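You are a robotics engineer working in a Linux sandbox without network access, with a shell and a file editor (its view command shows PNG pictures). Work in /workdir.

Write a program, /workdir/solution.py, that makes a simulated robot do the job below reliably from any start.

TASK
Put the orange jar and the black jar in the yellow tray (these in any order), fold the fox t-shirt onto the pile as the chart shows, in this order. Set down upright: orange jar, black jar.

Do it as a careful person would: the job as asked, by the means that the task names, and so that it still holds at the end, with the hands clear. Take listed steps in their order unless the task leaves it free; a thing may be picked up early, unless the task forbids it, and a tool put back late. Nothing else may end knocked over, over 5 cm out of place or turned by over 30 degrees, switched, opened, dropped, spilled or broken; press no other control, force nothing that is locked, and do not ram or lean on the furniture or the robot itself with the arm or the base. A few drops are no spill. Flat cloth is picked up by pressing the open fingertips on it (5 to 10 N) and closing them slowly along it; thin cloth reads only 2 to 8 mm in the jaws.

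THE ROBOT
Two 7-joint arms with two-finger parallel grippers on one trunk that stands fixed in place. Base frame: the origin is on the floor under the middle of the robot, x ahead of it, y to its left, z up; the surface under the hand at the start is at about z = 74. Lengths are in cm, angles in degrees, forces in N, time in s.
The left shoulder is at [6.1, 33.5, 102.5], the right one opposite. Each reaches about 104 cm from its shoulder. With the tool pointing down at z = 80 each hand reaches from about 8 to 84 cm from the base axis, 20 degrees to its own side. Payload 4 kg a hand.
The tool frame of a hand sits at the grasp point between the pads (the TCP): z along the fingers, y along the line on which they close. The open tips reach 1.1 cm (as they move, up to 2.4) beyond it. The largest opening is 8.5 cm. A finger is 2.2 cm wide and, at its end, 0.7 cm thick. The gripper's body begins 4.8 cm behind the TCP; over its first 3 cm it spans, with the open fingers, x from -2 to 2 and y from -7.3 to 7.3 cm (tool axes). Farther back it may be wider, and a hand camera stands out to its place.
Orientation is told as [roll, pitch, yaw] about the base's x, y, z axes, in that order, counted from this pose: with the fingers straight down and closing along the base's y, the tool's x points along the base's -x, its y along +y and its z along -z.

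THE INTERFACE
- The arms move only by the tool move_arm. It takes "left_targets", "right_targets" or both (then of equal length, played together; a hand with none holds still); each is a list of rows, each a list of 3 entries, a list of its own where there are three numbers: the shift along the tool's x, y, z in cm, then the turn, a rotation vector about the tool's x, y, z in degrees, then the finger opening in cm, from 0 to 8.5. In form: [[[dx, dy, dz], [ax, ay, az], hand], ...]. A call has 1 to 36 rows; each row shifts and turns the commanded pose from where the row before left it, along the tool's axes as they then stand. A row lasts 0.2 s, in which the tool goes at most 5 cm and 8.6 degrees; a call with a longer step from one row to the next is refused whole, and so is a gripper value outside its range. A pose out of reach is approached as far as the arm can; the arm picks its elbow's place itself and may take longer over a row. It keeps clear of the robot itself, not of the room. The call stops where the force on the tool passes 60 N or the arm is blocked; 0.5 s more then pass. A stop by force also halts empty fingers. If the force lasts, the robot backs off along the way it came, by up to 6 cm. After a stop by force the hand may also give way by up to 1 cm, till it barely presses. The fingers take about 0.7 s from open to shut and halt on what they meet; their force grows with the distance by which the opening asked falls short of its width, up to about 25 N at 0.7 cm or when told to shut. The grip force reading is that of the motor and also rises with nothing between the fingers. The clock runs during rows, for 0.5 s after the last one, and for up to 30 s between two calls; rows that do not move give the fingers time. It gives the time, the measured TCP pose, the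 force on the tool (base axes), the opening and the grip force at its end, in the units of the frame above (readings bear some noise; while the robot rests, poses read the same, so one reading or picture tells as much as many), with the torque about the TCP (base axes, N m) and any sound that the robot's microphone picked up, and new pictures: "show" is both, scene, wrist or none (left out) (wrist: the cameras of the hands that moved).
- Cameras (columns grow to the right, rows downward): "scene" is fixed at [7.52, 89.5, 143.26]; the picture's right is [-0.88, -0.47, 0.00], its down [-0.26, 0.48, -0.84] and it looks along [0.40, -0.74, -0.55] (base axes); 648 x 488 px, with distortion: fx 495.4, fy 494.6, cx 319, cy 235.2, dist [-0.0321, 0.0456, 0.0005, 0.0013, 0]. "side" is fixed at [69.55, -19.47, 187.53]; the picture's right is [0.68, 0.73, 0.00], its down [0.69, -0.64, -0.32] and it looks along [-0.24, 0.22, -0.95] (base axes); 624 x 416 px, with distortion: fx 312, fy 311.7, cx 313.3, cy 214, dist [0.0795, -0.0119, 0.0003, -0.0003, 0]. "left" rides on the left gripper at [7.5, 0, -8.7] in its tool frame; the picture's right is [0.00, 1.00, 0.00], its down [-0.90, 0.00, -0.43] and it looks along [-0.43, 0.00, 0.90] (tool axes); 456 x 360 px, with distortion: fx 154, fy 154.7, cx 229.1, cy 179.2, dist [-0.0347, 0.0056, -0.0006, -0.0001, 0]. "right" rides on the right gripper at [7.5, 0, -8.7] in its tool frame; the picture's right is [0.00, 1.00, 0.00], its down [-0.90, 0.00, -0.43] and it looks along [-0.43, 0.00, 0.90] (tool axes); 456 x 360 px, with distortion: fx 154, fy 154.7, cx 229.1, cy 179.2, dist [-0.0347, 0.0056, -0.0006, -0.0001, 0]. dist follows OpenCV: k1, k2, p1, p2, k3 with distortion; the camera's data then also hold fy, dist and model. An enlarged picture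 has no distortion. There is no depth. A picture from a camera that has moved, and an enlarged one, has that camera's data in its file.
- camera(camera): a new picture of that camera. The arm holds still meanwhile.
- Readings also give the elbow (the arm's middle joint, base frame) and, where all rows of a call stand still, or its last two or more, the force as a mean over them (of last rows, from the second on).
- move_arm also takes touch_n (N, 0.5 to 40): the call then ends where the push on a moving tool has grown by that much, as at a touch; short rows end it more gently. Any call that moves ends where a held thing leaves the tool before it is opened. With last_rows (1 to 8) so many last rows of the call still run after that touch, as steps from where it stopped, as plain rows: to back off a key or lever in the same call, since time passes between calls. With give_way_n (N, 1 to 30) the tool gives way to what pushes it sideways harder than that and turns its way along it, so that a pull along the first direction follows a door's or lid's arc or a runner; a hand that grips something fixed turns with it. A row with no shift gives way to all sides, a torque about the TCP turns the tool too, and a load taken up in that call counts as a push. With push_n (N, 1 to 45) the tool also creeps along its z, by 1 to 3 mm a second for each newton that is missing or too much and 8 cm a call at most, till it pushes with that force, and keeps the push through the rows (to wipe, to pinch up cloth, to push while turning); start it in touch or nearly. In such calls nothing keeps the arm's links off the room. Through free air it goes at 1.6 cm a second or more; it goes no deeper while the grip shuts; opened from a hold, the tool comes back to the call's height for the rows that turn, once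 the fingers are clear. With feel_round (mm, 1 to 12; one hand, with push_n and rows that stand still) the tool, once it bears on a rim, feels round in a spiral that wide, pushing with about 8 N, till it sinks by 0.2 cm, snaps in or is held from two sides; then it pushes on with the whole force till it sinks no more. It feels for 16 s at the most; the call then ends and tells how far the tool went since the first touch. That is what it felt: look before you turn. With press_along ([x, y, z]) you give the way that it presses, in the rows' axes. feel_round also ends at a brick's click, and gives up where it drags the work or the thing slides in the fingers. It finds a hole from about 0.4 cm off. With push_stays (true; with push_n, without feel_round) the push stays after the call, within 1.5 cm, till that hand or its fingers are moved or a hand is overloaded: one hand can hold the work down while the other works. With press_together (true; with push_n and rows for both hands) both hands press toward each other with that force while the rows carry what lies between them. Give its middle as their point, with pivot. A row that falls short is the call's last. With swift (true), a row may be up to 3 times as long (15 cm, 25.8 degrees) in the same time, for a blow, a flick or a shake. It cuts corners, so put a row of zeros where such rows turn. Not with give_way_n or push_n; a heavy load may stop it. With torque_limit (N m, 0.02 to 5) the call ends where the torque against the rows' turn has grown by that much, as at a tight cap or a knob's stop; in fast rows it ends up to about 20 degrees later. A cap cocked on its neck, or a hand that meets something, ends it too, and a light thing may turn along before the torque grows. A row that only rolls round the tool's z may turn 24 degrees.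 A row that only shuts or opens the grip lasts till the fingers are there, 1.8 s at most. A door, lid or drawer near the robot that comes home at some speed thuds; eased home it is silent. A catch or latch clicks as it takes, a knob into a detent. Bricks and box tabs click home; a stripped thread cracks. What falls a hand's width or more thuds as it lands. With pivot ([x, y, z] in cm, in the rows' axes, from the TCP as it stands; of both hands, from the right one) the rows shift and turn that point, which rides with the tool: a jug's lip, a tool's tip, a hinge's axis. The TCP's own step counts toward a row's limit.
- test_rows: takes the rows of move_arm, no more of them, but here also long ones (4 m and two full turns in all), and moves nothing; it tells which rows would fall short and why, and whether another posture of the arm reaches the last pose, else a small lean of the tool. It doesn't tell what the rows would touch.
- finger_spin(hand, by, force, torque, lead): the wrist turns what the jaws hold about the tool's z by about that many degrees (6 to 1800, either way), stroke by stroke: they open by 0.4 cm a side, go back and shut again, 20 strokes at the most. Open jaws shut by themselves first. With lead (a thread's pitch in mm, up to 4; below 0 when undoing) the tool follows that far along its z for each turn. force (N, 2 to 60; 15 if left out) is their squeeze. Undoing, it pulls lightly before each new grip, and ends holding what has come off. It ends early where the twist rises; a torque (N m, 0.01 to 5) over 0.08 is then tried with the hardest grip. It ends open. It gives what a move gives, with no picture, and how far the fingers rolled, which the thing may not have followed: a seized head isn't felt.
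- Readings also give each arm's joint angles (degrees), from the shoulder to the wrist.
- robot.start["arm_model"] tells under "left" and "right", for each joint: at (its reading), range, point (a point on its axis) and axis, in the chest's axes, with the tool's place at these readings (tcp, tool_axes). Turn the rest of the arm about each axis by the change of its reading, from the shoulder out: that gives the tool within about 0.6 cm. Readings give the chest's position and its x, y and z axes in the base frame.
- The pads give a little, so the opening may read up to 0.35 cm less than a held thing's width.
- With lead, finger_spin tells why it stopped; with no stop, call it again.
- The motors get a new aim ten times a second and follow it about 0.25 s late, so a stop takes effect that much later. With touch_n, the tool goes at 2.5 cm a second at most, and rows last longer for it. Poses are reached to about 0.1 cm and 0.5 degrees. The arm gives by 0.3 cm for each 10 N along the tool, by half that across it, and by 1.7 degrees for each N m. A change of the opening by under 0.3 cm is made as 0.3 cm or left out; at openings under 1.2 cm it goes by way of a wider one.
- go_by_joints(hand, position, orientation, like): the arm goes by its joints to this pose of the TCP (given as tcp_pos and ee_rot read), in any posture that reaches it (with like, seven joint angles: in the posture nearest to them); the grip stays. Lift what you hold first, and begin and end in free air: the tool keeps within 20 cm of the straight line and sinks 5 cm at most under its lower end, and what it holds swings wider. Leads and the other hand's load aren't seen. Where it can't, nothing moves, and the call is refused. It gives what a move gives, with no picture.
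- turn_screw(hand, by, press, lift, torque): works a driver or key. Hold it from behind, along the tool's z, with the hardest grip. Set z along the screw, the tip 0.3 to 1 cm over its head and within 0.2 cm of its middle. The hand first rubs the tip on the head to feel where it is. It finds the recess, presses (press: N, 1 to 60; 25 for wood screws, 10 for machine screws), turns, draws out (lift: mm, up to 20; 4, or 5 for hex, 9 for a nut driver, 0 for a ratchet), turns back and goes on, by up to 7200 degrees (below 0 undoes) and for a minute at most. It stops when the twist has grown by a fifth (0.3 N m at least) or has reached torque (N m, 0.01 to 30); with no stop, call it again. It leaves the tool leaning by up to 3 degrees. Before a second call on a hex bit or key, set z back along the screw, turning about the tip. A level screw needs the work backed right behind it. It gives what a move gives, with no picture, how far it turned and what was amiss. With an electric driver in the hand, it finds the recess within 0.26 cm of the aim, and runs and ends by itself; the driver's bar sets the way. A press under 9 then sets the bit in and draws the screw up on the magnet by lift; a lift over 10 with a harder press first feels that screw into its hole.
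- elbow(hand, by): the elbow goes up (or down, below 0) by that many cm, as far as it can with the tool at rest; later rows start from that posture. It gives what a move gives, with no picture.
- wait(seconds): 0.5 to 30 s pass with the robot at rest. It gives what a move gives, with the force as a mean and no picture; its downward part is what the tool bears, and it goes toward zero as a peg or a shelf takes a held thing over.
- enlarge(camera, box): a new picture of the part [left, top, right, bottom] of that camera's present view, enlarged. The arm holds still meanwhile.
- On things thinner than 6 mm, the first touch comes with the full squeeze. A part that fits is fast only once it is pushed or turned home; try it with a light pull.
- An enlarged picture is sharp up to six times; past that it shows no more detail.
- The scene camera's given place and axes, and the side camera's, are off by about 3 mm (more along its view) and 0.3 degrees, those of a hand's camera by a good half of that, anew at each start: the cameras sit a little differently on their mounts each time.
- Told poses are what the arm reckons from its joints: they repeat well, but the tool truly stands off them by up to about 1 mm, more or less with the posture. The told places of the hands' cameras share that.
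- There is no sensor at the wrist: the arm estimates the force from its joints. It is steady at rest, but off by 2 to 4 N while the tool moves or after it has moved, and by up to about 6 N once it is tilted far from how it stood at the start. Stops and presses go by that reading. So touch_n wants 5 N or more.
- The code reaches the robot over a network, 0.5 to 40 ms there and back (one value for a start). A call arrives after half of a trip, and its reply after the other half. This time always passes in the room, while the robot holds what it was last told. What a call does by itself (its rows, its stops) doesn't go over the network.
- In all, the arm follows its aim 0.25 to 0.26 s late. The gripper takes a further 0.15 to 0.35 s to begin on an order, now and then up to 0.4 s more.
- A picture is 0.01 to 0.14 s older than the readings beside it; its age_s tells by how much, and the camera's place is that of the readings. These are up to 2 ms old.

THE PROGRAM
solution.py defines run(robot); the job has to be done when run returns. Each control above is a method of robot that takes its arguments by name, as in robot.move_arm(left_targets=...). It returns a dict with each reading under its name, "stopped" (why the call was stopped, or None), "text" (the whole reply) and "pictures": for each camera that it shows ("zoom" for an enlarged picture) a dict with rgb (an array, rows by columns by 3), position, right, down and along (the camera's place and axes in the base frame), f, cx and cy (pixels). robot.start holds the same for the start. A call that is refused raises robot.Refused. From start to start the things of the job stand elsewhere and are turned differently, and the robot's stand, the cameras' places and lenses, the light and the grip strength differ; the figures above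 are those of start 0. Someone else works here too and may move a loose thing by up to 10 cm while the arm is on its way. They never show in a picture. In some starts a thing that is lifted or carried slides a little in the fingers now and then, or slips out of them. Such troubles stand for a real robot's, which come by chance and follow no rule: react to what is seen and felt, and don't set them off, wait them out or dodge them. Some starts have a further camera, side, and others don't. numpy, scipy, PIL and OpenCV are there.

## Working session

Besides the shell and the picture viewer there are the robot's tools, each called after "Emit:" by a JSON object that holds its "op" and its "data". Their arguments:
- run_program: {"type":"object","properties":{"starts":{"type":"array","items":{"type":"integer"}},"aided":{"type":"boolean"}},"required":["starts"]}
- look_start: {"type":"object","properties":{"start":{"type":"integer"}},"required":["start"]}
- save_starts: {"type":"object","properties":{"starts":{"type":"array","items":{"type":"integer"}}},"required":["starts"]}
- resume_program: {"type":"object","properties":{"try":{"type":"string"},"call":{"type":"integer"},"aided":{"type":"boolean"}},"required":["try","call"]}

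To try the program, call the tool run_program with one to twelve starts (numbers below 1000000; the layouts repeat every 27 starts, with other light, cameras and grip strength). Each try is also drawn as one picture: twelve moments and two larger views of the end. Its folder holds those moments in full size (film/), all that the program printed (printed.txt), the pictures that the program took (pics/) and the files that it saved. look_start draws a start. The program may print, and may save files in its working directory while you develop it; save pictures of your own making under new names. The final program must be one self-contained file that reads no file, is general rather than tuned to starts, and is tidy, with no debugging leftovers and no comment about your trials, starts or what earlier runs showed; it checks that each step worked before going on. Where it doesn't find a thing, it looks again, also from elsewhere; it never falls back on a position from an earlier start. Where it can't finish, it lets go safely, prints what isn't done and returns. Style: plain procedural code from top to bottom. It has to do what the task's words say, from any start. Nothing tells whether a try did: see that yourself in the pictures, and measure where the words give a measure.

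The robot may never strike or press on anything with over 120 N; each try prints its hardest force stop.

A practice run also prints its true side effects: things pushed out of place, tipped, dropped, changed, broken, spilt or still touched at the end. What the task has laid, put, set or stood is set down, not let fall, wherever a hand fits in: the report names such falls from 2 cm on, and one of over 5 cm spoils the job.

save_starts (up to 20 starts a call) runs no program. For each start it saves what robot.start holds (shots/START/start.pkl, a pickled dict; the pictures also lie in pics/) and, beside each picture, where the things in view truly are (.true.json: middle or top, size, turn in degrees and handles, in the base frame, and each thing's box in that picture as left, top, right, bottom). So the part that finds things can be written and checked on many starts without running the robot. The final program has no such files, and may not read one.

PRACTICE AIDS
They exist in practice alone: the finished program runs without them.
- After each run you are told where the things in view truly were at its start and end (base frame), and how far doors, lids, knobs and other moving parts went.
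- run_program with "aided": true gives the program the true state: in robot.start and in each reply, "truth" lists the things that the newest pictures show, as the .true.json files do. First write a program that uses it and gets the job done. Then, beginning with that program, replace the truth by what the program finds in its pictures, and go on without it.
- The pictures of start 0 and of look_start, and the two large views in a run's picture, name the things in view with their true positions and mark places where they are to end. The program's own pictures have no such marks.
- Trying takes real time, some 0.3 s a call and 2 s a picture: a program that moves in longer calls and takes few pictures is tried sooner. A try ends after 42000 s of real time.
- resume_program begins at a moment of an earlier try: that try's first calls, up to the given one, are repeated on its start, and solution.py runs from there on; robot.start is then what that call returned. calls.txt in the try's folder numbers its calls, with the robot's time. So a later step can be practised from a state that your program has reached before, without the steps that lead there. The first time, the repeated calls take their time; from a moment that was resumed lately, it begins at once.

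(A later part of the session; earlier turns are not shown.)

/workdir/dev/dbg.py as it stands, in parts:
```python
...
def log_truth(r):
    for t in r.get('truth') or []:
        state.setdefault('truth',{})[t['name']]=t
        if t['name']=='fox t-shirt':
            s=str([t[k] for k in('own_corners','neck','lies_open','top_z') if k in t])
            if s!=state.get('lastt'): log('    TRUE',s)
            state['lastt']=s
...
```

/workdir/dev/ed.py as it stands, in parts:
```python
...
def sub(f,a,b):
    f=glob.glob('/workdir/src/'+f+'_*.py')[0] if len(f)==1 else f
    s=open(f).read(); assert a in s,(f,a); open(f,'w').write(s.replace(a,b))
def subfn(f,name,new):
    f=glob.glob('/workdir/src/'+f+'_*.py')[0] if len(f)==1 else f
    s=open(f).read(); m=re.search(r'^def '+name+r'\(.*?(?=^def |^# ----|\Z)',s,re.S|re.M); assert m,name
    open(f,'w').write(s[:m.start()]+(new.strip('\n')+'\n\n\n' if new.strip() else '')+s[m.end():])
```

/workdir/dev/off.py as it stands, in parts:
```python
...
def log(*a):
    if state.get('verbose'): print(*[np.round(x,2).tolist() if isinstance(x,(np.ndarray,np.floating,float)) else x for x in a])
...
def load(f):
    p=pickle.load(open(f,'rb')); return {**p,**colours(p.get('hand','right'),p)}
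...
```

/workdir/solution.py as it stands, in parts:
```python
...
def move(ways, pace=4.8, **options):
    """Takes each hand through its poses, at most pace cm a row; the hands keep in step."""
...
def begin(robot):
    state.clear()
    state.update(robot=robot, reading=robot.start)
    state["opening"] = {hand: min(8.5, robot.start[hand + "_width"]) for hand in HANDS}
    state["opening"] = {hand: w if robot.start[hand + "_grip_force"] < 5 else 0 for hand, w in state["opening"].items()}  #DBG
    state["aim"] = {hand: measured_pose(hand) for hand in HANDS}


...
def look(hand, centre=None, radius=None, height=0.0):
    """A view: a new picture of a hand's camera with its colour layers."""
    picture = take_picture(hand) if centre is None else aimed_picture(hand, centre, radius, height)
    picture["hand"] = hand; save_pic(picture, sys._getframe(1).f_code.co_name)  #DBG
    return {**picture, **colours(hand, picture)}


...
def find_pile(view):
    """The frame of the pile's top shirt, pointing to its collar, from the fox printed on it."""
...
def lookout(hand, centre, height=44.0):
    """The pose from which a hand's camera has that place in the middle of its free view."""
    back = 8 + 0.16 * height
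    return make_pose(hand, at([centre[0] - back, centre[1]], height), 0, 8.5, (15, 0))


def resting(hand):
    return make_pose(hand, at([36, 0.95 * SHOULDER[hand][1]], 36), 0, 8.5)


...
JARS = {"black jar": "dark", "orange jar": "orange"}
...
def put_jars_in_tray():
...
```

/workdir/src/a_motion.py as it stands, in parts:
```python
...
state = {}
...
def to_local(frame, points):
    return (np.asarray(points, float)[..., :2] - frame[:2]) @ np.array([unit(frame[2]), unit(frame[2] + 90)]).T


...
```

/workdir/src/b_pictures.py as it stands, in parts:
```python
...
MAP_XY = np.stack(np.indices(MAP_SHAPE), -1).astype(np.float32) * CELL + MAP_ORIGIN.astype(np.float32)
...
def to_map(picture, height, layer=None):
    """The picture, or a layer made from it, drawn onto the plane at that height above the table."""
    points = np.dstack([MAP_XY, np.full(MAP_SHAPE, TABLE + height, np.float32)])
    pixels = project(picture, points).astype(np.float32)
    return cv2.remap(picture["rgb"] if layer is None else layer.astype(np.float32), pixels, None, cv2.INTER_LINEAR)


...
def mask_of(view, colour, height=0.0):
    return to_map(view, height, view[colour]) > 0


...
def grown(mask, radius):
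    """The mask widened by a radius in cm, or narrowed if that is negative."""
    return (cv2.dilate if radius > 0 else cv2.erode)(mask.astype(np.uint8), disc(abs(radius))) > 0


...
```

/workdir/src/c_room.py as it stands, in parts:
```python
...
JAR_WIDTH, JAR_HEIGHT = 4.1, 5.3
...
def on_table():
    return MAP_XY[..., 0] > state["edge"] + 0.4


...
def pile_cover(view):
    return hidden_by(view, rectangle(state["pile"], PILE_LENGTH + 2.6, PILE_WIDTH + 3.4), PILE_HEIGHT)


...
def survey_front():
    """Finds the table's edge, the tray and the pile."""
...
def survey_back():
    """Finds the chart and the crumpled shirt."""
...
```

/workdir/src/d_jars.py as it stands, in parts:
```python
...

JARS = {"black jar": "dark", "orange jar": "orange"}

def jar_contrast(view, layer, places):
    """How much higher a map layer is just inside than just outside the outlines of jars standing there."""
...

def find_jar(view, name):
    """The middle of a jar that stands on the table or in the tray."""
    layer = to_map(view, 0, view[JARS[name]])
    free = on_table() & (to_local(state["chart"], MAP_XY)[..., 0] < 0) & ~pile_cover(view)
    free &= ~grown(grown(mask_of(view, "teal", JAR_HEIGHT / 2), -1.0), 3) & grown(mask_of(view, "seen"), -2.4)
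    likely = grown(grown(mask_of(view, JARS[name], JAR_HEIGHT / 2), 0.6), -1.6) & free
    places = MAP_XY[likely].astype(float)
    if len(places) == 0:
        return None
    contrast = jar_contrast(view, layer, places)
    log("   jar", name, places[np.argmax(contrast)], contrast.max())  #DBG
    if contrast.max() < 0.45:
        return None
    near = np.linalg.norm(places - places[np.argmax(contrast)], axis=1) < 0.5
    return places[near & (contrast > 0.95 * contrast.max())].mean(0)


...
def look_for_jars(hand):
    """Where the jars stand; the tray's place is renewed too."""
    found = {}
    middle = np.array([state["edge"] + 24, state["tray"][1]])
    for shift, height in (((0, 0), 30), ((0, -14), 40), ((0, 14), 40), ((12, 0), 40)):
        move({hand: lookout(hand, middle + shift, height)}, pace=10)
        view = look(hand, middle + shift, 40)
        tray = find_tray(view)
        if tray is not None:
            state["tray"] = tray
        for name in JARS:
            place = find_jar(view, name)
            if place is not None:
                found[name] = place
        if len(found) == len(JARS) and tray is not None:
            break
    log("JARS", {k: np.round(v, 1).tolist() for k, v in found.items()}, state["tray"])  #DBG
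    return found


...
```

```bash
cd /workdir; cat dev/dbg.py dev/e3.py dev/e4.py dev/off.py dev/ed.py dev/mon.py dev/t2.py; nproc; free -g
```

```text
import time, pickle, os, re, sys
T0=time.time()
LOG=open('log.txt','a')
def START():
    return int(re.search(r'start(\d+)',os.getcwd()).group(1))
def log(*a):
    a=[np.round(x,2).tolist() if isinstance(x,(np.ndarray,np.floating,float)) else x for x in a]
    print(f"[{time.time()-T0:.0f}s t={state['reading']['t']}]",*a,file=LOG,flush=True)
def log_truth(r):
    for t in r.get('truth') or []:
        state.setdefault('truth',{})[t['name']]=t
        if t['name']=='fox t-shirt':
            s=str([t[k] for k in('own_corners','neck','lies_open','top_z') if k in t])
            if s!=state.get('lastt'): log('    TRUE',s)
            state['lastt']=s
def log_move(ways,track):
    r=state['reading']
    log('  mv',' | '.join(f"{h[0]} {np.round(track[h][-1],1).tolist()} err{np.round((measured_pose(h)-track[h][-1])[:6],1).tolist()} F{r[h+'_ft_force']} w{r[h+'_width']} j{[round(j) for j in r[h+'_joint angles']]}" for h in ways).replace(', ',','),'n',len(track[list(ways)[0]])-1,(r['stopped'] or '')[:90])
    log_truth(r)
def save_pic(p,name):
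    state['npic']=state.get('npic',0)+1
    name=f"p{state['npic']:02d}_{name}"
    if isinstance(p,dict):
        cv2.imwrite(name+'.jpg',p['rgb'][:,:,::-1]); pickle.dump(p,open(name+'.pkl','wb'))
    else: cv2.imwrite(name+'.png',p[:,:,::-1] if p.ndim==3 else p)
    log('  pic',name)
def snap(c,name,box=None):
    r=state['robot'].camera(camera=c) if box is None else state['robot'].enlarge(camera=c,box=[int(b) for b in box])
    p=r['pictures'][c if box is None else 'zoom']; log_truth(r); save_pic(p,name+'_'+c); return p
def watch(name,point,size=40,cams=('scene','side')):
    for c in cams:
        if c not in state.setdefault('fixedcam',{}): state['fixedcam'][c]=state['robot'].camera(camera=c)['pictures'][c]
        p=state['fixedcam'][c]; d=np.array(point)-p['position']; z=d@p['along']; H,W=p['rgb'].shape[:2]
        u=p['cx']+p['f']*(d@p['right'])/z; v=p['cy']+p['f']*(d@p['down'])/z; b=min(size*p['f']/z,H/2); a=b*W/H
        u=np.clip(u,a,W-a); v=np.clip(v,b,H-b)
        snap(c,name,[u-a,v-b,u+a,v+b])
def pinch(poses,press=0.15):
    move({h:[tips_at(p,1.5),tips_at(p,-press)] for h,p in poses.items()},pace=[4.8,0.9])
    move({h:[tips_at(changed(p,opening=w),-press) for w in np.linspace(p[6],0,6)[1:]] for h,p in poses.items()})
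def run(robot):
    begin(robot); log_truth(robot.start); T=state['truth']; s=START()
    t=T['fox t-shirt']; c=np.array(t['centre']); a=bearing(np.array(t['neck'])-c); H=np.array([c[0],c[1],a])
    y0=T['yellow tray']['centre'][1]-37; x0=c[0]-42
    var=(s//27)%4
    g1=to_world(H,[-7.8,8.2]); g2=to_world(H,[9.8,-5.2])
    if s%27 in (6,14):
        pl=make_pose('left',at(g1,2.3),a+[135,90,45,135][var],4.0); pr=make_pose('right',at(g2,2.3),a+[-30,-75,-120,-30][var],4.0)
        if s%27==14: pl=make_pose('left',at(g1,2.3),a+[-45,90,45,0][var],4.0)
        move({'left':make_pose('left',at(g1,22),pl[3],4),'right':make_pose('right',at(g2,22),pr[3],4)},pace=10)
        pinch({'left':pl,'right':pr})
        snap('left','pinch'); snap('right','pinch')
        m=(g1+g2)/2; m2=np.array([60,y0])
        move({'left':[make_pose('left',at(g1+[-2,2],10),pl[3],0),make_pose('left',at(m+[-10,21],32),pl[3]-a-45,0),make_pose('left',at(m2+[0,23],50),pl[3]-a-45,0)],
              'right':[make_pose('right',at(g2+[-2,-2],10),pr[3],0),make_pose('right',at(m+[-10,-21],32),pr[3]-a-40,0),make_pose('right',at(m2+[0,-23],50),pr[3]-a-40,0)]})
        watch('hang',at(m2,30)); snap('left','hang'); snap('right','hang')
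        hl,hr=pose_of('left')[3],pose_of('right')[3]
        move({h:[make_pose(h,at([x,y0+dy],z),hd,0) for x,z in((x0+40,44),(x0+22,18),(x0+6,4))] for h,dy,hd in(('left',23,hl),('right',-23,hr))})
        move({h:changed(pose_of(h),opening=4) for h in HANDS})
        move({'left':make_pose('left',at([35,y0+30],30),hl,8.5),'right':[make_pose('right',at([x0+6,y0-23],14),hr,4),make_pose('right',at([35,y0],44),0,8.5,(15,0))]},pace=10)
    else:
        pr=make_pose('right',at(g1,2.3),a+[135,90,45,150][var],4.0)
        move({'left':make_pose('left',at([35,y0+45],30),-90,8.5,(10,-70)),'right':make_pose('right',at(g1,22),pr[3],4)},pace=10)
        pinch({'right':pr}); snap('right','pinch')
        move({'right':[make_pose('right',at(g1,20),pr[3],0),make_pose('right',at(g1+[-8,5],50),90,0),make_pose('right',at([55,y0],65),90,0)]})
        watch('hang',at([55,y0],35)); snap('left','hang')
        move({'right':[make_pose('right',at([x,y],z),90,0) for x,y,z in((x0+40,y0+10,55),(x0+22,y0,22),(x0+3,y0-10,4))]})
        move({'right':changed(pose_of('right'),opening=4)})
        move({'right':[changed(pose_of('right'),(0,0,10)),make_pose('right',at([35,y0],44),0,8.5,(15,0))]},pace=10)
    snap('right','top',[98,0,358,205]); watch('end',at([50,y0],0))
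    for i in range(3):
        state['reading']=robot.wait(seconds=1); log('wait')
def run(robot):
    begin(robot); log_truth(robot.start)
    try:
        survey()
        log(put_jars_in_tray())
        move({'left':resting('left'),'right':lookout('right',state['pile'],26)},pace=10)
        log('PILE',find_pile(look('right',state['pile'],16,4)))
        move({'right':lookout('right',state['shirt']+[5,0],32)},pace=10)
        look('right',state['shirt'],18)
    except Exception as e:
        import traceback; log(traceback.format_exc()); print('EXC',e)
import glob,os,sys,pickle,re,time
os.chdir('/workdir')
for f in sorted(glob.glob('src/[a-z]_*.py')): exec(open(f).read())
def log(*a):
    if state.get('verbose'): print(*[np.round(x,2).tolist() if isinstance(x,(np.ndarray,np.floating,float)) else x for x in a])
def save_pic(*a): pass
def load(f):
    p=pickle.load(open(f,'rb')); return {**p,**colours(p.get('hand','right'),p)}
def restore(d):
    state.clear()
    t=open(d+'/log.txt').read()
    m=re.search(r'SURVEY edge (\S+) tray (.*) pile (.*) chart (.*) shirt (.*)',t)
    if not m: return False
    state['edge']=float(m[1])
    for k,v in zip(('tray','pile','chart','shirt'),m.groups()[1:]): state[k]=np.array(eval(v))
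    for f in sorted(glob.glob(d+'/p0[12]_*.pkl')): load(f)
    return True
def crop(im,c,r,size=400):
    a=((np.array(c[:2])-MAP_ORIGIN)/CELL); k=size/(2*r/CELL)
    M=np.array([[-k,0,size/2+k*a[1]],[0,-k,size/2+k*a[0]]])
    return cv2.warpAffine(np.ascontiguousarray(im),M,(size,size)),(lambda p:np.round(size/2-(np.asarray(p)[...,::-1]-np.array(c[:2])[::-1])*size/(2*r)).astype(np.int32))
def sheet(ims,cols,f='tmp/a.jpg'):
    ims=list(ims)
    while len(ims)%cols: ims.append(ims[0]*0)
    cv2.imwrite(f,np.vstack([np.hstack(ims[i:i+cols]) for i in range(0,len(ims),cols)])[:,:,::-1],[1,90])
import re,glob
def sub(f,a,b):
    f=glob.glob('/workdir/src/'+f+'_*.py')[0] if len(f)==1 else f
    s=open(f).read(); assert a in s,(f,a); open(f,'w').write(s.replace(a,b))
def subfn(f,name,new):
    f=glob.glob('/workdir/src/'+f+'_*.py')[0] if len(f)==1 else f
    s=open(f).read(); m=re.search(r'^def '+name+r'\(.*?(?=^def |^# ----|\Z)',s,re.S|re.M); assert m,name
    open(f,'w').write(s[:m.start()]+(new.strip('\n')+'\n\n\n' if new.strip() else '')+s[m.end():])
import sys,cv2,numpy as np,os
# usage: mon.py cols width files...
cols=int(sys.argv[1]); W=int(sys.argv[2]); fs=sys.argv[3:]
ims=[]
for f in fs:
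    im=cv2.imread(f); im=cv2.resize(im,(W,int(im.shape[0]*W/im.shape[1])),interpolation=cv2.INTER_AREA if W<im.shape[1] else cv2.INTER_CUBIC)
    cv2.putText(im,f.replace('runs/','').replace('_start','s').replace('.png','').replace('.jpg','')[-30:],(3,14),0,0.45,(0,0,255),1); ims.append(im)
H=max(i.shape[0] for i in ims); ims=[np.pad(i,((0,H-i.shape[0]),(0,0),(0,0))) for i in ims]
while len(ims)%cols: ims.append(ims[0]*0)
cv2.imwrite('/workdir/tmp/a.jpg',np.vstack([np.hstack(ims[i:i+cols]) for i in range(0,len(ims),cols)]),[1,92])
exec(open('/workdir/dev/off.py').read())
for d in sorted(glob.glob('runs/007*')):
    if not restore(d): continue
    state['edge']=min(state['edge'],22); print(d)
    fs=sorted(glob.glob(d+'/p*look_for*.pkl')); fs=[fs[0],fs[-1]]+sorted(glob.glob(d+'/p*pick*.pkl'))[:1]+sorted(glob.glob(d+'/p*pick*.pkl'))[-1:]
    out=[]
    log=lambda *a: out.append(f'{a[1][0]} {a[2].round(1)} {a[3]:.2f}')
    for f in fs:
        v=load(f); [find_jar(v,n) for n in JARS]; out.append('|')
    print(*out)
2
               total        used        free      shared  buff/cache   available
Mem:               3           0           3           0           0           3
Swap:              0           0           0
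```

```bash
cd /workdir; ls runs/006_start6 runs/006_start6/*/ | head -60; python dev/mon.py 4 400 runs/006_start{6,33,60,14}/p*hang_scene.jpg runs/006_start{6,33,60,14}/p*top_right.jpg runs/006_start{6,33,60,14}/p*end_side.jpg
```

```text
runs/006_start6:
calls.txt
film
film.png
log.txt
p01_pinch_left.jpg
p01_pinch_left.pkl
p02_pinch_right.jpg
p02_pinch_right.pkl
p03_hang_scene.jpg
p03_hang_scene.pkl
p04_hang_side.jpg
p04_hang_side.pkl
p05_hang_left.jpg
p05_hang_left.pkl
p06_hang_right.jpg
p06_hang_right.pkl
p07_top_right.jpg
p07_top_right.pkl
p08_end_scene.jpg
p08_end_scene.pkl
p09_end_side.jpg
p09_end_side.pkl
pics
printed.txt
solution.py

runs/006_start6/film/:
00_0s.png
01_6s.png
02_6s.png
03_14s.png
04_14s.png
05_18s.png
06_18s.png
07_23s.png
08_23s.png
09_29s.png
10_29s.png
11_31s.png

runs/006_start6/pics/:
000_left.json
000_left.png
000_right.json
000_right.png
000_scene.json
000_scene.png
000_side.json
000_side.png
006_left.json
006_left.png
007_right.json
007_right.png
009_scene.json
009_scene.png
010_zoom.json
010_zoom.png
011_side.json
011_side.png
```

View /workdir/tmp/a.jpg

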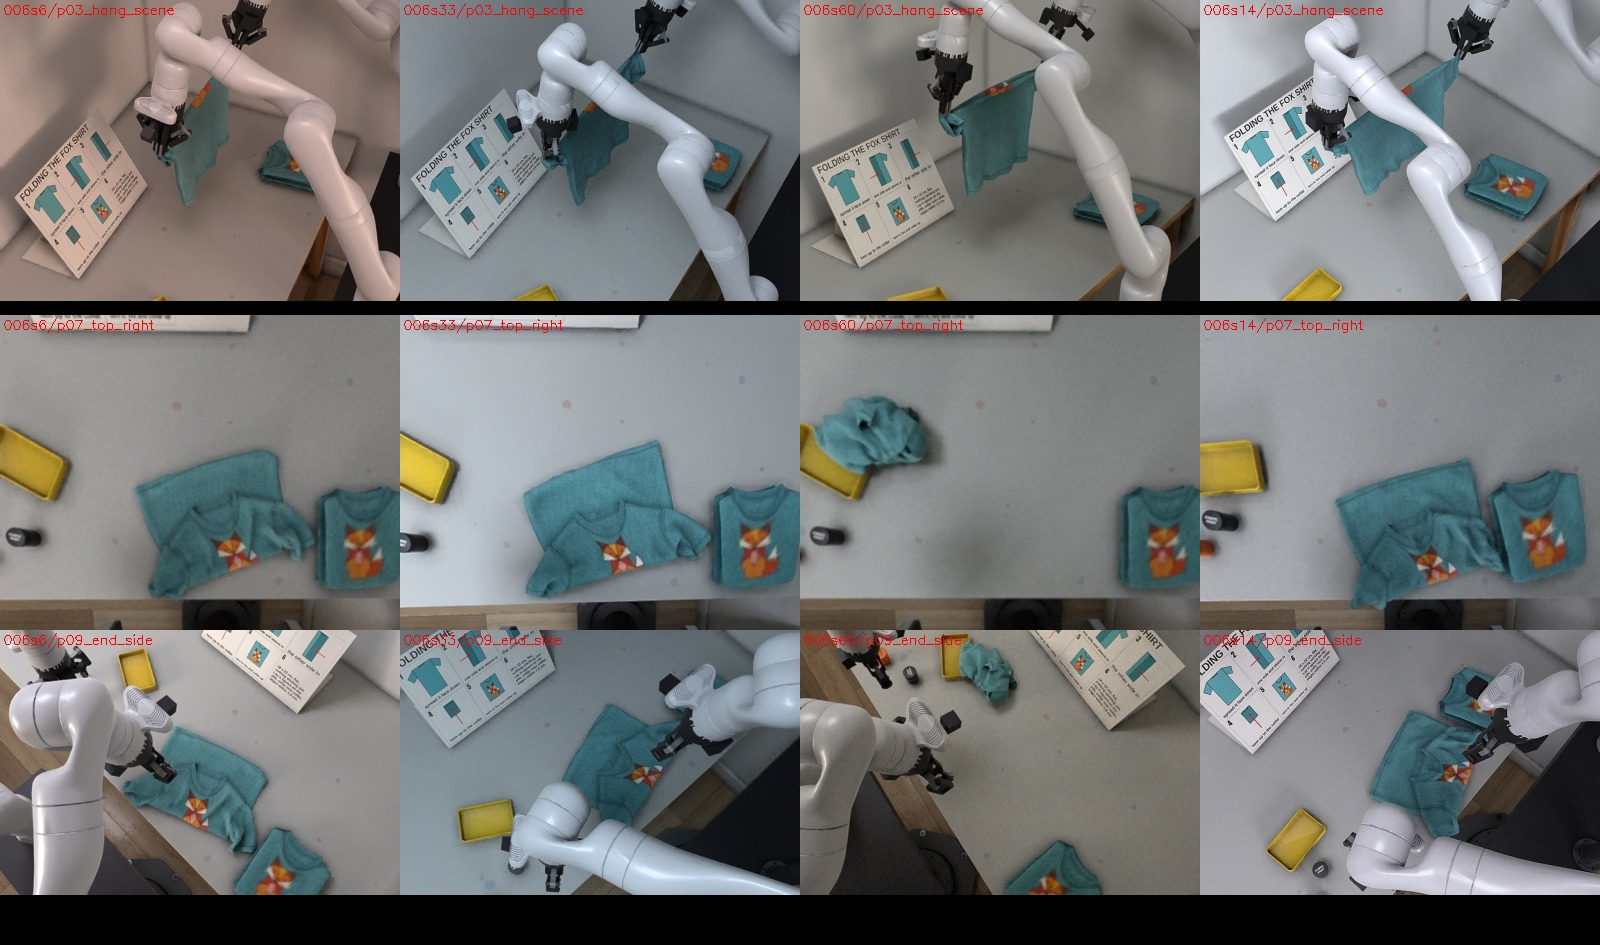

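View /workdir/start0/pics/000_side.png

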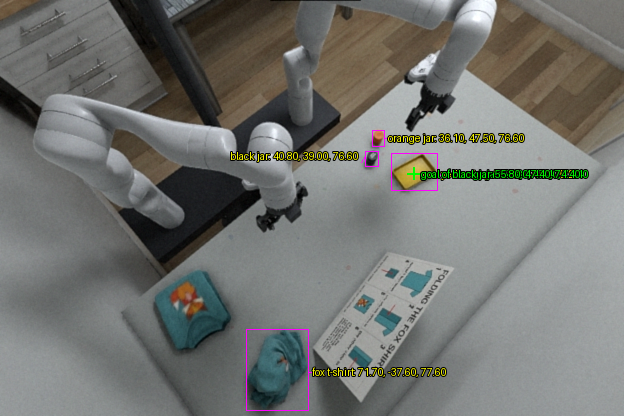

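```bash
cd /workdir; cat > tmp/p.py <<'E'
exec(open('dev/ed.py').read())
subfn('d','find_jar','''
def find_jar(view, name):
    """The middle of a jar that stands on the table or in the tray."""
    colour, least = JARS[name]
    layer = to_map(view, 0, view[colour])
    free = on_table() & (to_local(state["chart"], MAP_XY)[..., 0] < 0) & ~pile_cover(view)
    free &= ~grown(grown(mask_of(view, "teal", JAR_HEIGHT / 2), -1.0), 3) & grown(mask_of(view, "seen"), -2.4)
    share = cv2.blur(mask_of(view, colour, JAR_HEIGHT / 2).astype(np.float32), (21, 21))
    places = MAP_XY[::2, ::2][((share > 0.15) & free)[::2, ::2]].astype(float)
    if len(places) == 0:
        return None
    places = places[np.argmax(jar_contrast(view, layer, places))] + 0.1 * (np.indices((9, 9)).reshape(2, -1).T - 4)
    contrast = jar_contrast(view, layer, places)
    log("   jar", name, places[np.argmax(contrast)], contrast.max())  #DBG
    return places[contrast > 0.97 * contrast.max()].mean(0) if contrast.max() > least else None
''')
sub('d','JARS = {"black jar": "dark", "orange jar": "orange"}','JARS = {"black jar": ("dark", 0.45), "orange jar": ("orange", 0.3)}')
sub('d','middle = np.array([state["edge"] + 24, state["tray"][1]])','middle = np.array([state["edge"] + 20, state["tray"][1]])')
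sub('d','for shift, height in (((0, 0), 30), ((0, -14), 40), ((0, 14), 40), ((12, 0), 40)):','for shift, height in (((0, 0), 34), ((-3, -14), 42), ((-3, 14), 42), ((12, 0), 40)):')
E
python tmp/p.py; python dev/t2.py; python - <<'E'
import json,glob
for s in range(27):
    T={}
    for f in glob.glob(f'/workdir/shots/{s}/**/*.true.json',recursive=True):
        j=json.load(open(f)); j=j if isinstance(j,list) else j.get('things',j)
        for t in j: T[t['name']]=t
    print(s,' | '.join(f"{k[:9]} {[round(x) for x in (v.get('centre') or v.get('top'))[:2]]}" for k,v in sorted(T.items())))
E
```

```text
runs/007_start0
b [40.6 39.1] 0.85 o [36.  47.5] 0.66 | b [56.3 50.4] 1.03 o [55.3 45.5] 0.48 | b [40.9 38.9] 0.89 o [54.  53.9] 0.08 | b [37.5 43.8] 0.28 o [36.1 47.5] 0.65 |
runs/007_start12
b [44.9 31.7] 0.85 o [38.3 40.3] 0.46 | b [60.4 34.3] 0.96 o [60.2 41. ] 0.48 | b [45.1 31.8] 0.92 o [57.2 41.8] 0.10 | b [39.5 36.7] 0.29 o [38.2 40.4] 0.66 |
runs/007_start20
b [40.  20.3] 0.76 | b [55.3 16.2] 1.11 | b [40.2 20.2] 0.91 | b [40.1 20.3] 0.92 |
runs/007_start24
b [32.3 25.1] 0.59 o [31.6 30.6] 0.17 | b [ 66.5 -14.1] 0.02 o [52.4 22.1] 0.42 | b [32.2 25.7] 0.87 o [29.2 33.2] 0.60 | b [32.2 25.7] 0.86 o [29.1 33.2] 0.63 |
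runs/007_start4
b [40.2  9.9] 0.52 o [35.8 18.3] 0.61 | b [40.2 10. ] 0.59 o [39.2 17.3] 0.09 | b [40.3  9.8] 0.90 o [35.9 18.1] 0.60 | b [40.3  9.8] 0.90 o [35.9 18.1] 0.61 |
runs/007_start7
b [38.2 37.5] 0.83 o [33.7 47.9] 0.64 | b [58.9 41.2] 1.06 o [56.5 47. ] 0.48 | b [38.5 37.3] 0.82 o [34.  47.7] 0.35 | b [35.2 44.2] 0.27 o [33.8 47.7] 0.63 |
runs/007_start9
b [39.6  5.5] 0.88 o [39.2 14.8] 0.16 | b [54.8 11.9] 0.99 o [53.6 18.1] 0.41 | b [39.7  5.3] 0.97 o [36.8 15.7] 0.65 | b [39.7  5.4] 0.82 o [53.9 18.5] 0.60 |
0 black jar [41, 39] | fox t-shi [72, -38] | jar tray [56, 47] | orange ja [36, 48] | yellow tr [56, 47]
1 black jar [39, 37] | fox t-shi [70, -38] | jar tray [53, 44] | orange ja [34, 45] | yellow tr [53, 44]
2 black jar [38, 25] | folded sh [44, -34] | fox t-shi [72, -51] | jar tray [53, 33] | orange ja [35, 37] | yellow tr [53, 33]
3 black jar [39, 28] | folded sh [40, -38] | folding c [86, -4] | fox t-shi [72, -42] | jar tray [53, 27] | orange ja [34, 34] | yellow tr [53, 27]
4 black jar [40, 10] | folded sh [41, -70] | folding c [82, -32] | fox t-shi [71, -68] | jar tray [58, 5] | orange ja [36, 18] | yellow tr [58, 5]
5 black jar [41, 39] | fox t-shi [73, -33] | jar tray [54, 43] | orange ja [34, 45] | yellow tr [54, 43]
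6 black jar [42, 51] | folded sh [43, -24] | fox t-shi [73, -16] | jar tray [58, 50] | orange ja [38, 62] | yellow tr [58, 50]
7 black jar [38, 37] | folded sh [41, -45] | folding c [79, -2] | fox t-shi [69, -32] | jar tray [58, 44] | orange ja [34, 48] | yellow tr [58, 44]
8 black jar [44, 49] | folded sh [47, -18] | fox t-shi [74, -30] | jar tray [58, 55] | orange ja [41, 57] | yellow tr [58, 55]
9 black jar [40, 6] | fox t-shi [66, -67] | jar tray [54, 16] | orange ja [36, 16] | yellow tr [54, 16]
10 black jar [41, 36] | folded sh [40, -30] | fox t-shi [71, -36] | jar tray [58, 47] | orange ja [36, 44] | yellow tr [58, 47]
11 black jar [43, 35] | folded sh [48, -32] | fox t-shi [77, -35] | jar tray [57, 35] | orange ja [41, 48] | yellow tr [57, 35]
12 black jar [45, 32] | folded sh [47, -31] | fox t-shi [80, -36] | jar tray [60, 38] | orange ja [38, 40] | yellow tr [60, 38]
13 black jar [41, 38] | folded sh [41, -38] | fox t-shi [73, -31] | jar tray [53, 46] | orange ja [34, 46] | yellow tr [53, 46]
14 black jar [46, 52] | folded sh [46, -16] | fox t-shi [71, -24] | jar tray [57, 51] | orange ja [40, 59] | yellow tr [57, 51]
15 black jar [37, 33] | folded sh [41, -34] | fox t-shi [66, -47] | jar tray [58, 38] | orange ja [35, 40] | yellow tr [58, 38]
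16 black jar [38, 35] | folded sh [44, -42] | folding c [89, -7] | fox t-shi [72, -37] | jar tray [54, 38] | orange ja [34, 49] | yellow tr [54, 38]
17 black jar [46, 30] | folded sh [49, -36] | fox t-shi [77, -45] | jar tray [61, 42] | orange ja [41, 40]
18 black jar [46, 36] | folded sh [48, -38] | folding c [93, -4] | fox t-shi [78, -38] | jar tray [61, 35] | orange ja [38, 49] | yellow tr [61, 35]
19 black jar [45, 26] | fox t-shi [81, -45] | jar tray [58, 33] | orange ja [38, 39] | yellow tr [58, 33]
20 black jar [40, 20] | folded sh [42, -60] | folding c [86, -22] | fox t-shi [71, -56] | jar tray [57, 20] | orange ja [34, 29] | yellow tr [57, 20]
21 black jar [39, 26] | folded sh [42, -40] | fox t-shi [70, -51] | jar tray [55, 34] | orange ja [34, 35] | yellow tr [55, 34]
22 black jar [46, 45] | folded sh [47, -38] | fox t-shi [73, -26] | jar tray [60, 45] | orange ja [39, 49] | yellow tr [60, 45]
23 black jar [38, 35] | fox t-shi [69, -40] | jar tray [56, 43] | orange ja [33, 45] | yellow tr [56, 43]
24 black jar [32, 25] | folded sh [38, -41] | folding c [80, -9] | fox t-shi [65, -49] | jar tray [52, 19] | orange ja [29, 33] | yellow tr [52, 19]
25 black jar [39, 40] | folded sh [42, -37] | fox t-shi [75, -31] | jar tray [58, 48] | orange ja [35, 51] | yellow tr [58, 48]
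26 black jar [40, 19] | folding c [86, -20] | fox t-shi [71, -57] | jar tray [56, 18] | orange ja [33, 25] | yellow tr [56, 18]
```

```bash
cd /workdir; cat > dev/e4.py <<'E'
def run(robot):
    begin(robot); log_truth(robot.start)
    try:
        survey_front(); survey_back()
        log('LEFT',put_jars_in_tray())
        move({'left':resting('left'),'right':lookout('right',state['pile'],26)},pace=10)
        log('PILE',find_pile(look('right',state['pile'],16,4)))
        for sh in ((8,0),(2,10),(14,-10)):
            move({'right':lookout('right',state['shirt']+sh,36)},pace=10)
            look('right',state['shirt'],19)
    except Exception as e:
        import traceback; log(traceback.format_exc()); print('EXC',e)
E
cat src/[a-d]_*.py dev/dbg.py dev/e4.py > solution.py
```

```text
(no output)
```

Emit:
{"op": "run_program", "data": {"starts": [38,122,45,46,53,51,31,36,47,35,44,39], "aided": true}}

```text
start 38: the program ran to its end; ended at 59 s after 53 calls; force stops 0; side effects: none; picture: runs/008_start38/film.png
truly, at the start (base frame, cm): orange jar middle [41.4, 47.8, 76.6], turned -81.0 degrees; jar tray top [56.9, 34.8, 74.4], turned -84.0 degrees; black jar middle [42.8, 35.3, 76.6], turned -108.0 degrees; fox t-shirt middle [76.6, -35.0, 77.6], its own corners (two of the hem, then the upper outer ends) [[69.3, -38.0, 74.2], [75.5, -34.3, 74.2], [84.5, -41.7, 74.1], [68.3, -29.5, 74.1]], the middle of its top edge [84.7, -33.0, 74.5], 19% lying open; folded shirt middle [47.0, -33.0, 77.1], turned -80.0 degrees; folded shirt middle [48.1, -31.9, 75.0], turned -83.0 degrees; yellow tray middle [56.9, 34.8, 75.2], turned -84.0 degrees
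truly, at the end (base frame, cm): orange jar middle [56.7, 38.1, 77.0], turned 174.0 degrees; jar tray top [56.9, 34.8, 74.4], turned -84.0 degrees; black jar middle [57.5, 30.3, 77.0], turned -14.0 degrees; fox t-shirt middle [76.6, -35.0, 77.6], its own corners (two of the hem, then the upper outer ends) [[69.3, -38.0, 74.2], [75.5, -34.3, 74.2], [84.5, -41.7, 74.1], [68.3, -29.5, 74.1]], the middle of its top edge [84.7, -33.0, 74.5], 19% lying open; yellow tray middle [56.9, 34.8, 75.2], turned -84.0 degrees; folded shirt middle [47.0, -33.0, 77.1], turned -80.0 degrees; folded shirt middle [48.1, -31.9, 75.0], turned -83.0 degrees

start 122: the program ran to its end; ended at 60 s after 53 calls; force stops 0; side effects: none; picture: runs/008_start122/film.png
truly, at the start (base frame, cm): orange jar middle [40.4, 58.6, 76.6], turned -80.0 degrees; jar tray top [56.9, 51.0, 74.4], turned -86.0 degrees; black jar middle [46.1, 52.2, 76.6], turned -102.0 degrees; fox t-shirt middle [70.7, -23.5, 77.6], its own corners (two of the hem, then the upper outer ends) [[62.8, -23.4, 74.2], [70.0, -22.4, 74.2], [75.3, -32.8, 74.1], [65.3, -15.1, 74.1]], the middle of its top edge [78.9, -24.9, 74.5], 19% lying open; yellow tray middle [56.9, 51.0, 75.2], turned -86.0 degrees; folded shirt middle [44.5, -17.5, 77.1], turned -75.0 degrees; folded shirt middle [45.5, -16.2, 75.0], turned -78.0 degrees
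truly, at the end (base frame, cm): orange jar middle [56.4, 54.3, 77.0], turned 158.0 degrees; jar tray top [56.9, 51.0, 74.4], turned -86.0 degrees; black jar middle [57.1, 47.0, 77.0], turned -3.0 degrees; fox t-shirt middle [70.7, -23.5, 77.6], its own corners (two of the hem, then the upper outer ends) [[62.8, -23.4, 74.2], [70.0, -22.4, 74.2], [75.3, -32.8, 74.1], [65.3, -15.1, 74.1]], the middle of its top edge [78.9, -24.9, 74.5], 19% lying open; folded shirt middle [44.5, -17.5, 77.1], turned -75.0 degrees; folded shirt middle [45.5, -16.2, 75.0], turned -78.0 degrees

start 45: the program ran to its end; ended at 66 s after 53 calls; force stops 0; side effects: none; picture: runs/008_start45/film.png
truly, at the start (base frame, cm): orange jar middle [37.9, 48.6, 76.6], turned -83.0 degrees; jar tray top [60.9, 34.9, 74.4], turned -115.0 degrees; black jar middle [46.0, 35.8, 76.6], turned -64.0 degrees; fox t-shirt middle [78.3, -37.7, 77.6], its own corners (two of the hem, then the upper outer ends) [[70.4, -37.7, 74.2], [77.6, -36.6, 74.2], [83.0, -47.0, 74.1], [72.8, -29.4, 74.1]], the middle of its top edge [86.5, -39.0, 74.5], 20% lying open; yellow tray middle [60.9, 34.9, 75.2], turned -115.0 degrees; folded shirt middle [47.4, -38.6, 77.1], turned -106.0 degrees; folded shirt middle [48.4, -38.5, 75.0], turned -108.0 degrees
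truly, at the end (base frame, cm): orange jar middle [62.4, 37.8, 77.0], turned 137.0 degrees; jar tray top [60.9, 34.9, 74.4], turned -115.0 degrees; black jar middle [59.1, 31.0, 77.0], turned -2.0 degrees; fox t-shirt middle [78.3, -37.7, 77.6], its own corners (two of the hem, then the upper outer ends) [[70.4, -37.7, 74.2], [77.6, -36.6, 74.2], [83.0, -47.0, 74.1], [72.8, -29.4, 74.1]], the middle of its top edge [86.5, -39.0, 74.5], 20% lying open; folded shirt middle [47.4, -38.6, 77.1], turned -106.0 degrees; yellow tray middle [60.9, 34.9, 75.2], turned -115.0 degrees; folded shirt middle [48.4, -38.5, 75.0], turned -108.0 degrees

start 46: the program ran to its end; ended at 75 s after 64 calls; force stops 0; side effects: none; picture: runs/008_start46/film.png
truly, at the start (base frame, cm): orange jar middle [38.3, 38.7, 76.6], turned -108.0 degrees; jar tray top [57.6, 32.7, 74.4], turned -108.0 degrees; black jar middle [45.0, 26.0, 76.6], turned -61.0 degrees; fox t-shirt middle [80.7, -45.3, 77.6], its own corners (two of the hem, then the upper outer ends) [[73.2, -47.8, 74.2], [79.7, -44.5, 74.2], [88.2, -52.5, 74.1], [72.8, -39.2, 74.1]], the middle of its top edge [88.9, -43.8, 74.5], 19% lying open; yellow tray middle [57.6, 32.7, 75.2], turned -108.0 degrees; folded shirt middle [42.8, -50.0, 77.1], turned -92.0 degrees
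truly, at the end (base frame, cm): orange jar middle [56.6, 28.9, 77.0], turned -45.0 degrees; jar tray top [57.6, 32.7, 74.4], turned -108.0 degrees; black jar middle [58.5, 36.1, 77.0], turned -155.0 degrees; fox t-shirt middle [80.7, -45.3, 77.6], its own corners (two of the hem, then the upper outer ends) [[73.2, -47.8, 74.2], [79.7, -44.5, 74.2], [88.2, -52.5, 74.1], [72.8, -39.2, 74.1]], the middle of its top edge [88.9, -43.8, 74.5], 19% lying open; yellow tray middle [57.6, 32.7, 75.2], turned -108.0 degrees

start 53: the program ran to its end; ended at 61 s after 53 calls; force stops 0; side effects: none; picture: runs/008_start53/film.png
truly, at the start (base frame, cm): orange jar middle [32.9, 24.6, 76.6], turned -83.0 degrees; jar tray top [55.9, 18.1, 74.4], turned -56.0 degrees; black jar middle [40.4, 18.9, 76.6], turned -111.0 degrees; fox t-shirt middle [70.7, -56.9, 77.6], its own corners (two of the hem, then the upper outer ends) [[62.9, -57.7, 74.2], [69.9, -55.8, 74.2], [76.4, -65.5, 74.1], [64.4, -49.2, 74.1]], the middle of its top edge [79.1, -57.2, 74.5], 20% lying open; yellow tray middle [55.9, 18.1, 75.2], turned -56.0 degrees; folded shirt middle [38.2, -63.9, 77.1], turned -93.0 degrees; folded shirt middle [39.2, -64.0, 75.0], turned -96.0 degrees; folding chart middle [85.9, -20.5, 87.3], turned -79.0 degrees
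truly, at the end (base frame, cm): orange jar middle [53.8, 21.0, 77.0], turned -121.0 degrees; jar tray top [55.9, 18.1, 74.4], turned -56.0 degrees; black jar middle [57.8, 15.2, 77.0], turned 27.0 degrees; fox t-shirt middle [70.7, -56.9, 77.6], its own corners (two of the hem, then the upper outer ends) [[62.9, -57.7, 74.2], [69.9, -55.8, 74.2], [76.4, -65.5, 74.1], [64.4, -49.2, 74.1]], the middle of its top edge [79.1, -57.2, 74.5], 20% lying open; yellow tray middle [55.9, 18.1, 75.2], turned -56.0 degrees; folded shirt middle [38.2, -63.9, 77.1], turned -93.0 degrees; folded shirt middle [39.2, -64.0, 75.0], turned -96.0 degrees

start 51: the program ran to its end; ended at 162 s after 130 calls; force stops 0; side effects: none; picture: runs/008_start51/film.png
truly, at the start (base frame, cm): orange jar middle [29.0, 33.0, 76.6], turned -98.0 degrees; jar tray top [51.7, 18.7, 74.4], turned -99.0 degrees; black jar middle [32.1, 25.2, 76.6], turned -82.0 degrees; fox t-shirt middle [64.8, -49.0, 77.6], its own corners (two of the hem, then the upper outer ends) [[56.9, -49.4, 74.2], [64.0, -47.9, 74.2], [70.0, -57.9, 74.1], [58.8, -41.0, 74.1]], the middle of its top edge [73.1, -49.7, 74.5], 20% lying open; folded shirt middle [37.0, -41.7, 77.1], turned -65.0 degrees; folded shirt middle [37.7, -41.1, 75.0], turned -67.0 degrees; yellow tray middle [51.7, 18.7, 75.2], turned -99.0 degrees; folding chart middle [79.7, -9.3, 87.3], turned -98.0 degrees
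truly, at the end (base frame, cm): orange jar middle [33.4, 26.9, 76.0], turned 169.0 degrees; jar tray top [51.7, 18.7, 74.4], turned -99.0 degrees; black jar middle [50.9, 15.2, 77.0], turned 25.0 degrees; fox t-shirt middle [64.8, -49.0, 77.6], its own corners (two of the hem, then the upper outer ends) [[56.9, -49.4, 74.2], [64.0, -47.9, 74.2], [70.0, -57.9, 74.1], [58.8, -41.0, 74.1]], the middle of its top edge [73.1, -49.7, 74.5], 20% lying open; yellow tray middle [51.7, 18.7, 75.2], turned -99.0 degrees; folded shirt middle [37.0, -41.7, 77.1], turned -65.0 degrees; folded shirt middle [37.7, -41.1, 75.0], turned -67.0 degrees

start 31: the program ran to its end; ended at 61 s after 53 calls; force stops 0; side effects: none; picture: runs/008_start31/film.png
truly, at the start (base frame, cm): orange jar middle [35.5, 18.4, 76.6], turned -84.0 degrees; jar tray top [57.6, 5.0, 74.4], turned -110.0 degrees; black jar middle [39.9, 10.0, 76.6], turned -59.0 degrees; fox t-shirt middle [70.7, -67.5, 77.6], its own corners (two of the hem, then the upper outer ends) [[62.8, -67.3, 74.2], [70.0, -66.4, 74.2], [75.2, -76.9, 74.1], [65.4, -59.1, 74.1]], the middle of its top edge [78.9, -68.9, 74.5], 19% lying open; folded shirt middle [40.0, -69.8, 77.1], turned -96.0 degrees; folded shirt middle [41.0, -70.1, 75.0], turned -99.0 degrees; yellow tray middle [57.6, 5.0, 75.2], turned -110.0 degrees; folding chart middle [81.7, -32.2, 87.3], turned -92.0 degrees
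truly, at the end (base frame, cm): orange jar middle [59.1, 8.5, 77.0], turned -169.0 degrees; jar tray top [57.6, 5.0, 74.4], turned -110.0 degrees; black jar middle [56.1, 1.2, 77.0], turned 43.0 degrees; fox t-shirt middle [70.7, -67.5, 77.6], its own corners (two of the hem, then the upper outer ends) [[62.8, -67.3, 74.2], [70.0, -66.4, 74.2], [75.2, -76.9, 74.1], [65.4, -59.1, 74.1]], the middle of its top edge [78.9, -68.9, 74.5], 19% lying open; folded shirt middle [40.0, -69.8, 77.1], turned -96.0 degrees

start 36: the program ran to its end; ended at 64 s after 55 calls; force stops 0; side effects: none; picture: runs/008_start36/film.png
truly, at the start (base frame, cm): orange jar middle [36.5, 15.8, 76.6], turned -111.0 degrees; jar tray top [53.9, 15.8, 74.4], turned -78.0 degrees; black jar middle [39.5, 5.6, 76.6], turned -91.0 degrees; fox t-shirt middle [66.0, -67.3, 77.6], its own corners (two of the hem, then the upper outer ends) [[58.1, -67.0, 74.2], [65.3, -66.2, 74.2], [70.5, -76.7, 74.1], [60.8, -58.8, 74.1]], the middle of its top edge [74.2, -68.8, 74.5], 19% lying open; yellow tray middle [53.9, 15.8, 75.2], turned -78.0 degrees
truly, at the end (base frame, cm): orange jar middle [53.1, 18.9, 77.0], turned -159.0 degrees; jar tray top [53.9, 15.8, 74.4], turned -78.0 degrees; black jar middle [54.8, 11.6, 77.0], turned 63.0 degrees; fox t-shirt middle [66.0, -67.3, 77.6], its own corners (two of the hem, then the upper outer ends) [[58.1, -67.0, 74.2], [65.3, -66.2, 74.2], [70.5, -76.7, 74.1], [60.8, -58.8, 74.1]], the middle of its top edge [74.2, -68.8, 74.5], 19% lying open; folded shirt middle [43.0, -72.1, 77.1], turned -84.0 degrees; folded shirt middle [44.1, -71.2, 75.0], turned -87.0 degrees; yellow tray middle [53.9, 15.8, 75.2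], turned -78.0 degrees

start 47: the program ran to its end; ended at 62 s after 53 calls; force stops 0; side effects: none; picture: runs/008_start47/film.png
truly, at the start (base frame, cm): orange jar middle [33.5, 28.6, 76.6], turned -107.0 degrees; jar tray top [57.0, 19.5, 74.4], turned -114.0 degrees; black jar middle [40.0, 20.4, 76.6], turned -104.0 degrees; fox t-shirt middle [71.2, -56.5, 77.6], its own corners (two of the hem, then the upper outer ends) [[63.6, -54.5, 74.2], [70.8, -55.3, 74.2], [73.6, -66.6, 74.1], [67.9, -47.1, 74.1]], the middle of its top edge [78.9, -59.7, 74.5], 20% lying open; yellow tray middle [57.0, 19.5, 75.2], turned -114.0 degrees; folding chart middle [85.5, -21.6, 87.3], turned -97.0 degrees
truly, at the end (base frame, cm): orange jar middle [55.2, 16.3, 77.0], turned -32.0 degrees; jar tray top [57.0, 19.5, 74.4], turned -114.0 degrees; black jar middle [58.5, 22.7, 77.0], turned 163.0 degrees; fox t-shirt middle [71.2, -56.5, 77.6], its own corners (two of the hem, then the upper outer ends) [[63.6, -54.5, 74.2], [70.8, -55.3, 74.2], [73.6, -66.6, 74.1], [67.9, -47.1, 74.1]], the middle of its top edge [78.9, -59.7, 74.5], 20% lying open; folded shirt middle [41.3, -60.6, 77.1], turned -105.0 degrees; yellow tray middle [57.0, 19.5, 75.2], turned -114.0 degrees; folded shirt middle [42.3, -60.5, 75.0], turned -108.0 degrees

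start 35: the program ran to its end; ended at 64 s after 57 calls; force stops 0; side effects: none; picture: runs/008_start35/film.png
truly, at the start (base frame, cm): orange jar middle [41.3, 57.2, 76.6], turned -80.0 degrees; jar tray top [57.6, 55.0, 74.4], turned -71.0 degrees; black jar middle [43.8, 48.6, 76.6], turned -93.0 degrees; fox t-shirt middle [73.7, -29.8, 77.6], its own corners (two of the hem, then the upper outer ends) [[66.3, -27.0, 74.2], [73.4, -28.5, 74.2], [74.9, -40.1, 74.1], [71.5, -20.1, 74.1]], the middle of its top edge [81.0, -33.8, 74.5], 20% lying open; folded shirt middle [46.1, -18.1, 77.1], turned -100.0 degrees; folded shirt middle [47.1, -18.3, 75.0], turned -103.0 degrees; yellow tray middle [57.6, 55.0, 75.2], turned -71.0 degrees
truly, at the end (base frame, cm): orange jar middle [56.5, 58.1, 77.0], turned 178.0 degrees; jar tray top [57.6, 55.0, 74.4], turned -71.0 degrees; black jar middle [58.9, 51.5, 77.0], turned -45.0 degrees; fox t-shirt middle [73.7, -29.8, 77.6], its own corners (two of the hem, then the upper outer ends) [[66.3, -27.0, 74.2], [73.4, -28.5, 74.2], [74.9, -40.1, 74.1], [71.5, -20.1, 74.1]], the middle of its top edge [81.0, -33.8, 74.5], 20% lying open

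start 44: the program ran to its end; ended at 60 s after 53 calls; force stops 0; side effects: none; picture: runs/008_start44/film.png
truly, at the start (base frame, cm): orange jar middle [40.8, 40.2, 76.6], turned -78.0 degrees; jar tray top [60.6, 42.4, 74.4], turned -116.0 degrees; black jar middle [46.2, 30.2, 76.6], turned -75.0 degrees; fox t-shirt middle [77.4, -45.2, 77.6], its own corners (two of the hem, then the upper outer ends) [[69.9, -47.6, 74.2], [76.4, -44.3, 74.2], [84.8, -52.5, 74.1], [69.6, -38.9, 74.1]], the middle of its top edge [85.6, -43.8, 74.5], 20% lying open; yellow tray middle [60.6, 42.4, 75.2], turned -116.0 degrees; folded shirt middle [48.2, -37.7, 77.1], turned -79.0 degrees; folded shirt middle [49.2, -36.5, 75.0], turned -82.0 degrees
truly, at the end (base frame, cm): orange jar middle [58.8, 39.2, 77.0], turned -25.0 degrees; jar tray top [60.6, 42.4, 74.4], turned -116.0 degrees; black jar middle [62.5, 45.7, 77.0], turned 178.0 degrees; fox t-shirt middle [77.4, -45.2, 77.6], its own corners (two of the hem, then the upper outer ends) [[69.9, -47.6, 74.2], [76.4, -44.3, 74.2], [84.8, -52.5, 74.1], [69.6, -38.9, 74.1]], the middle of its top edge [85.6, -43.8, 74.5], 20% lying open; yellow tray middle [60.6, 42.4, 75.2], turned -116.0 degrees; folded shirt middle [48.2, -37.7, 77.1], turned -79.0 degrees

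start 39: the program ran to its end; ended at 60 s after 53 calls; force stops 0; side effects: none; picture: runs/008_start39/film.png
truly, at the start (base frame, cm): orange jar middle [38.1, 40.3, 76.6], turned -88.0 degrees; jar tray top [60.2, 38.0, 74.4], turned -86.0 degrees; black jar middle [44.8, 31.8, 76.6], turned -106.0 degrees; fox t-shirt middle [79.7, -36.5, 77.6], its own corners (two of the hem, then the upper outer ends) [[72.1, -38.5, 74.2], [78.8, -35.6, 74.2], [86.7, -44.1, 74.1], [72.2, -29.9, 74.1]], the middle of its top edge [88.0, -35.5, 74.5], 19% lying open; folded shirt middle [45.8, -31.6, 77.1], turned -114.0 degrees; folded shirt middle [46.8, -31.2, 75.0], turned -117.0 degrees; yellow tray middle [60.2, 38.0, 75.2], turned -86.0 degrees; folding chart middle [90.6, -9.2, 87.3], turned -101.0 degrees
truly, at the end (base frame, cm): orange jar middle [60.3, 41.9, 77.0], turned 175.0 degrees; jar tray top [60.2, 38.0, 74.4], turned -86.0 degrees; black jar middle [60.3, 34.3, 77.0], turned -7.0 degrees; fox t-shirt middle [79.7, -36.5, 77.6], its own corners (two of the hem, then the upper outer ends) [[72.1, -38.5, 74.2], [78.8, -35.6, 74.2], [86.7, -44.1, 74.1], [72.2, -29.9, 74.1]], the middle of its top edge [88.0, -35.5, 74.5], 19% lying open; yellow tray middle [60.2, 38.0, 75.2], turned -86.0 degrees
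```

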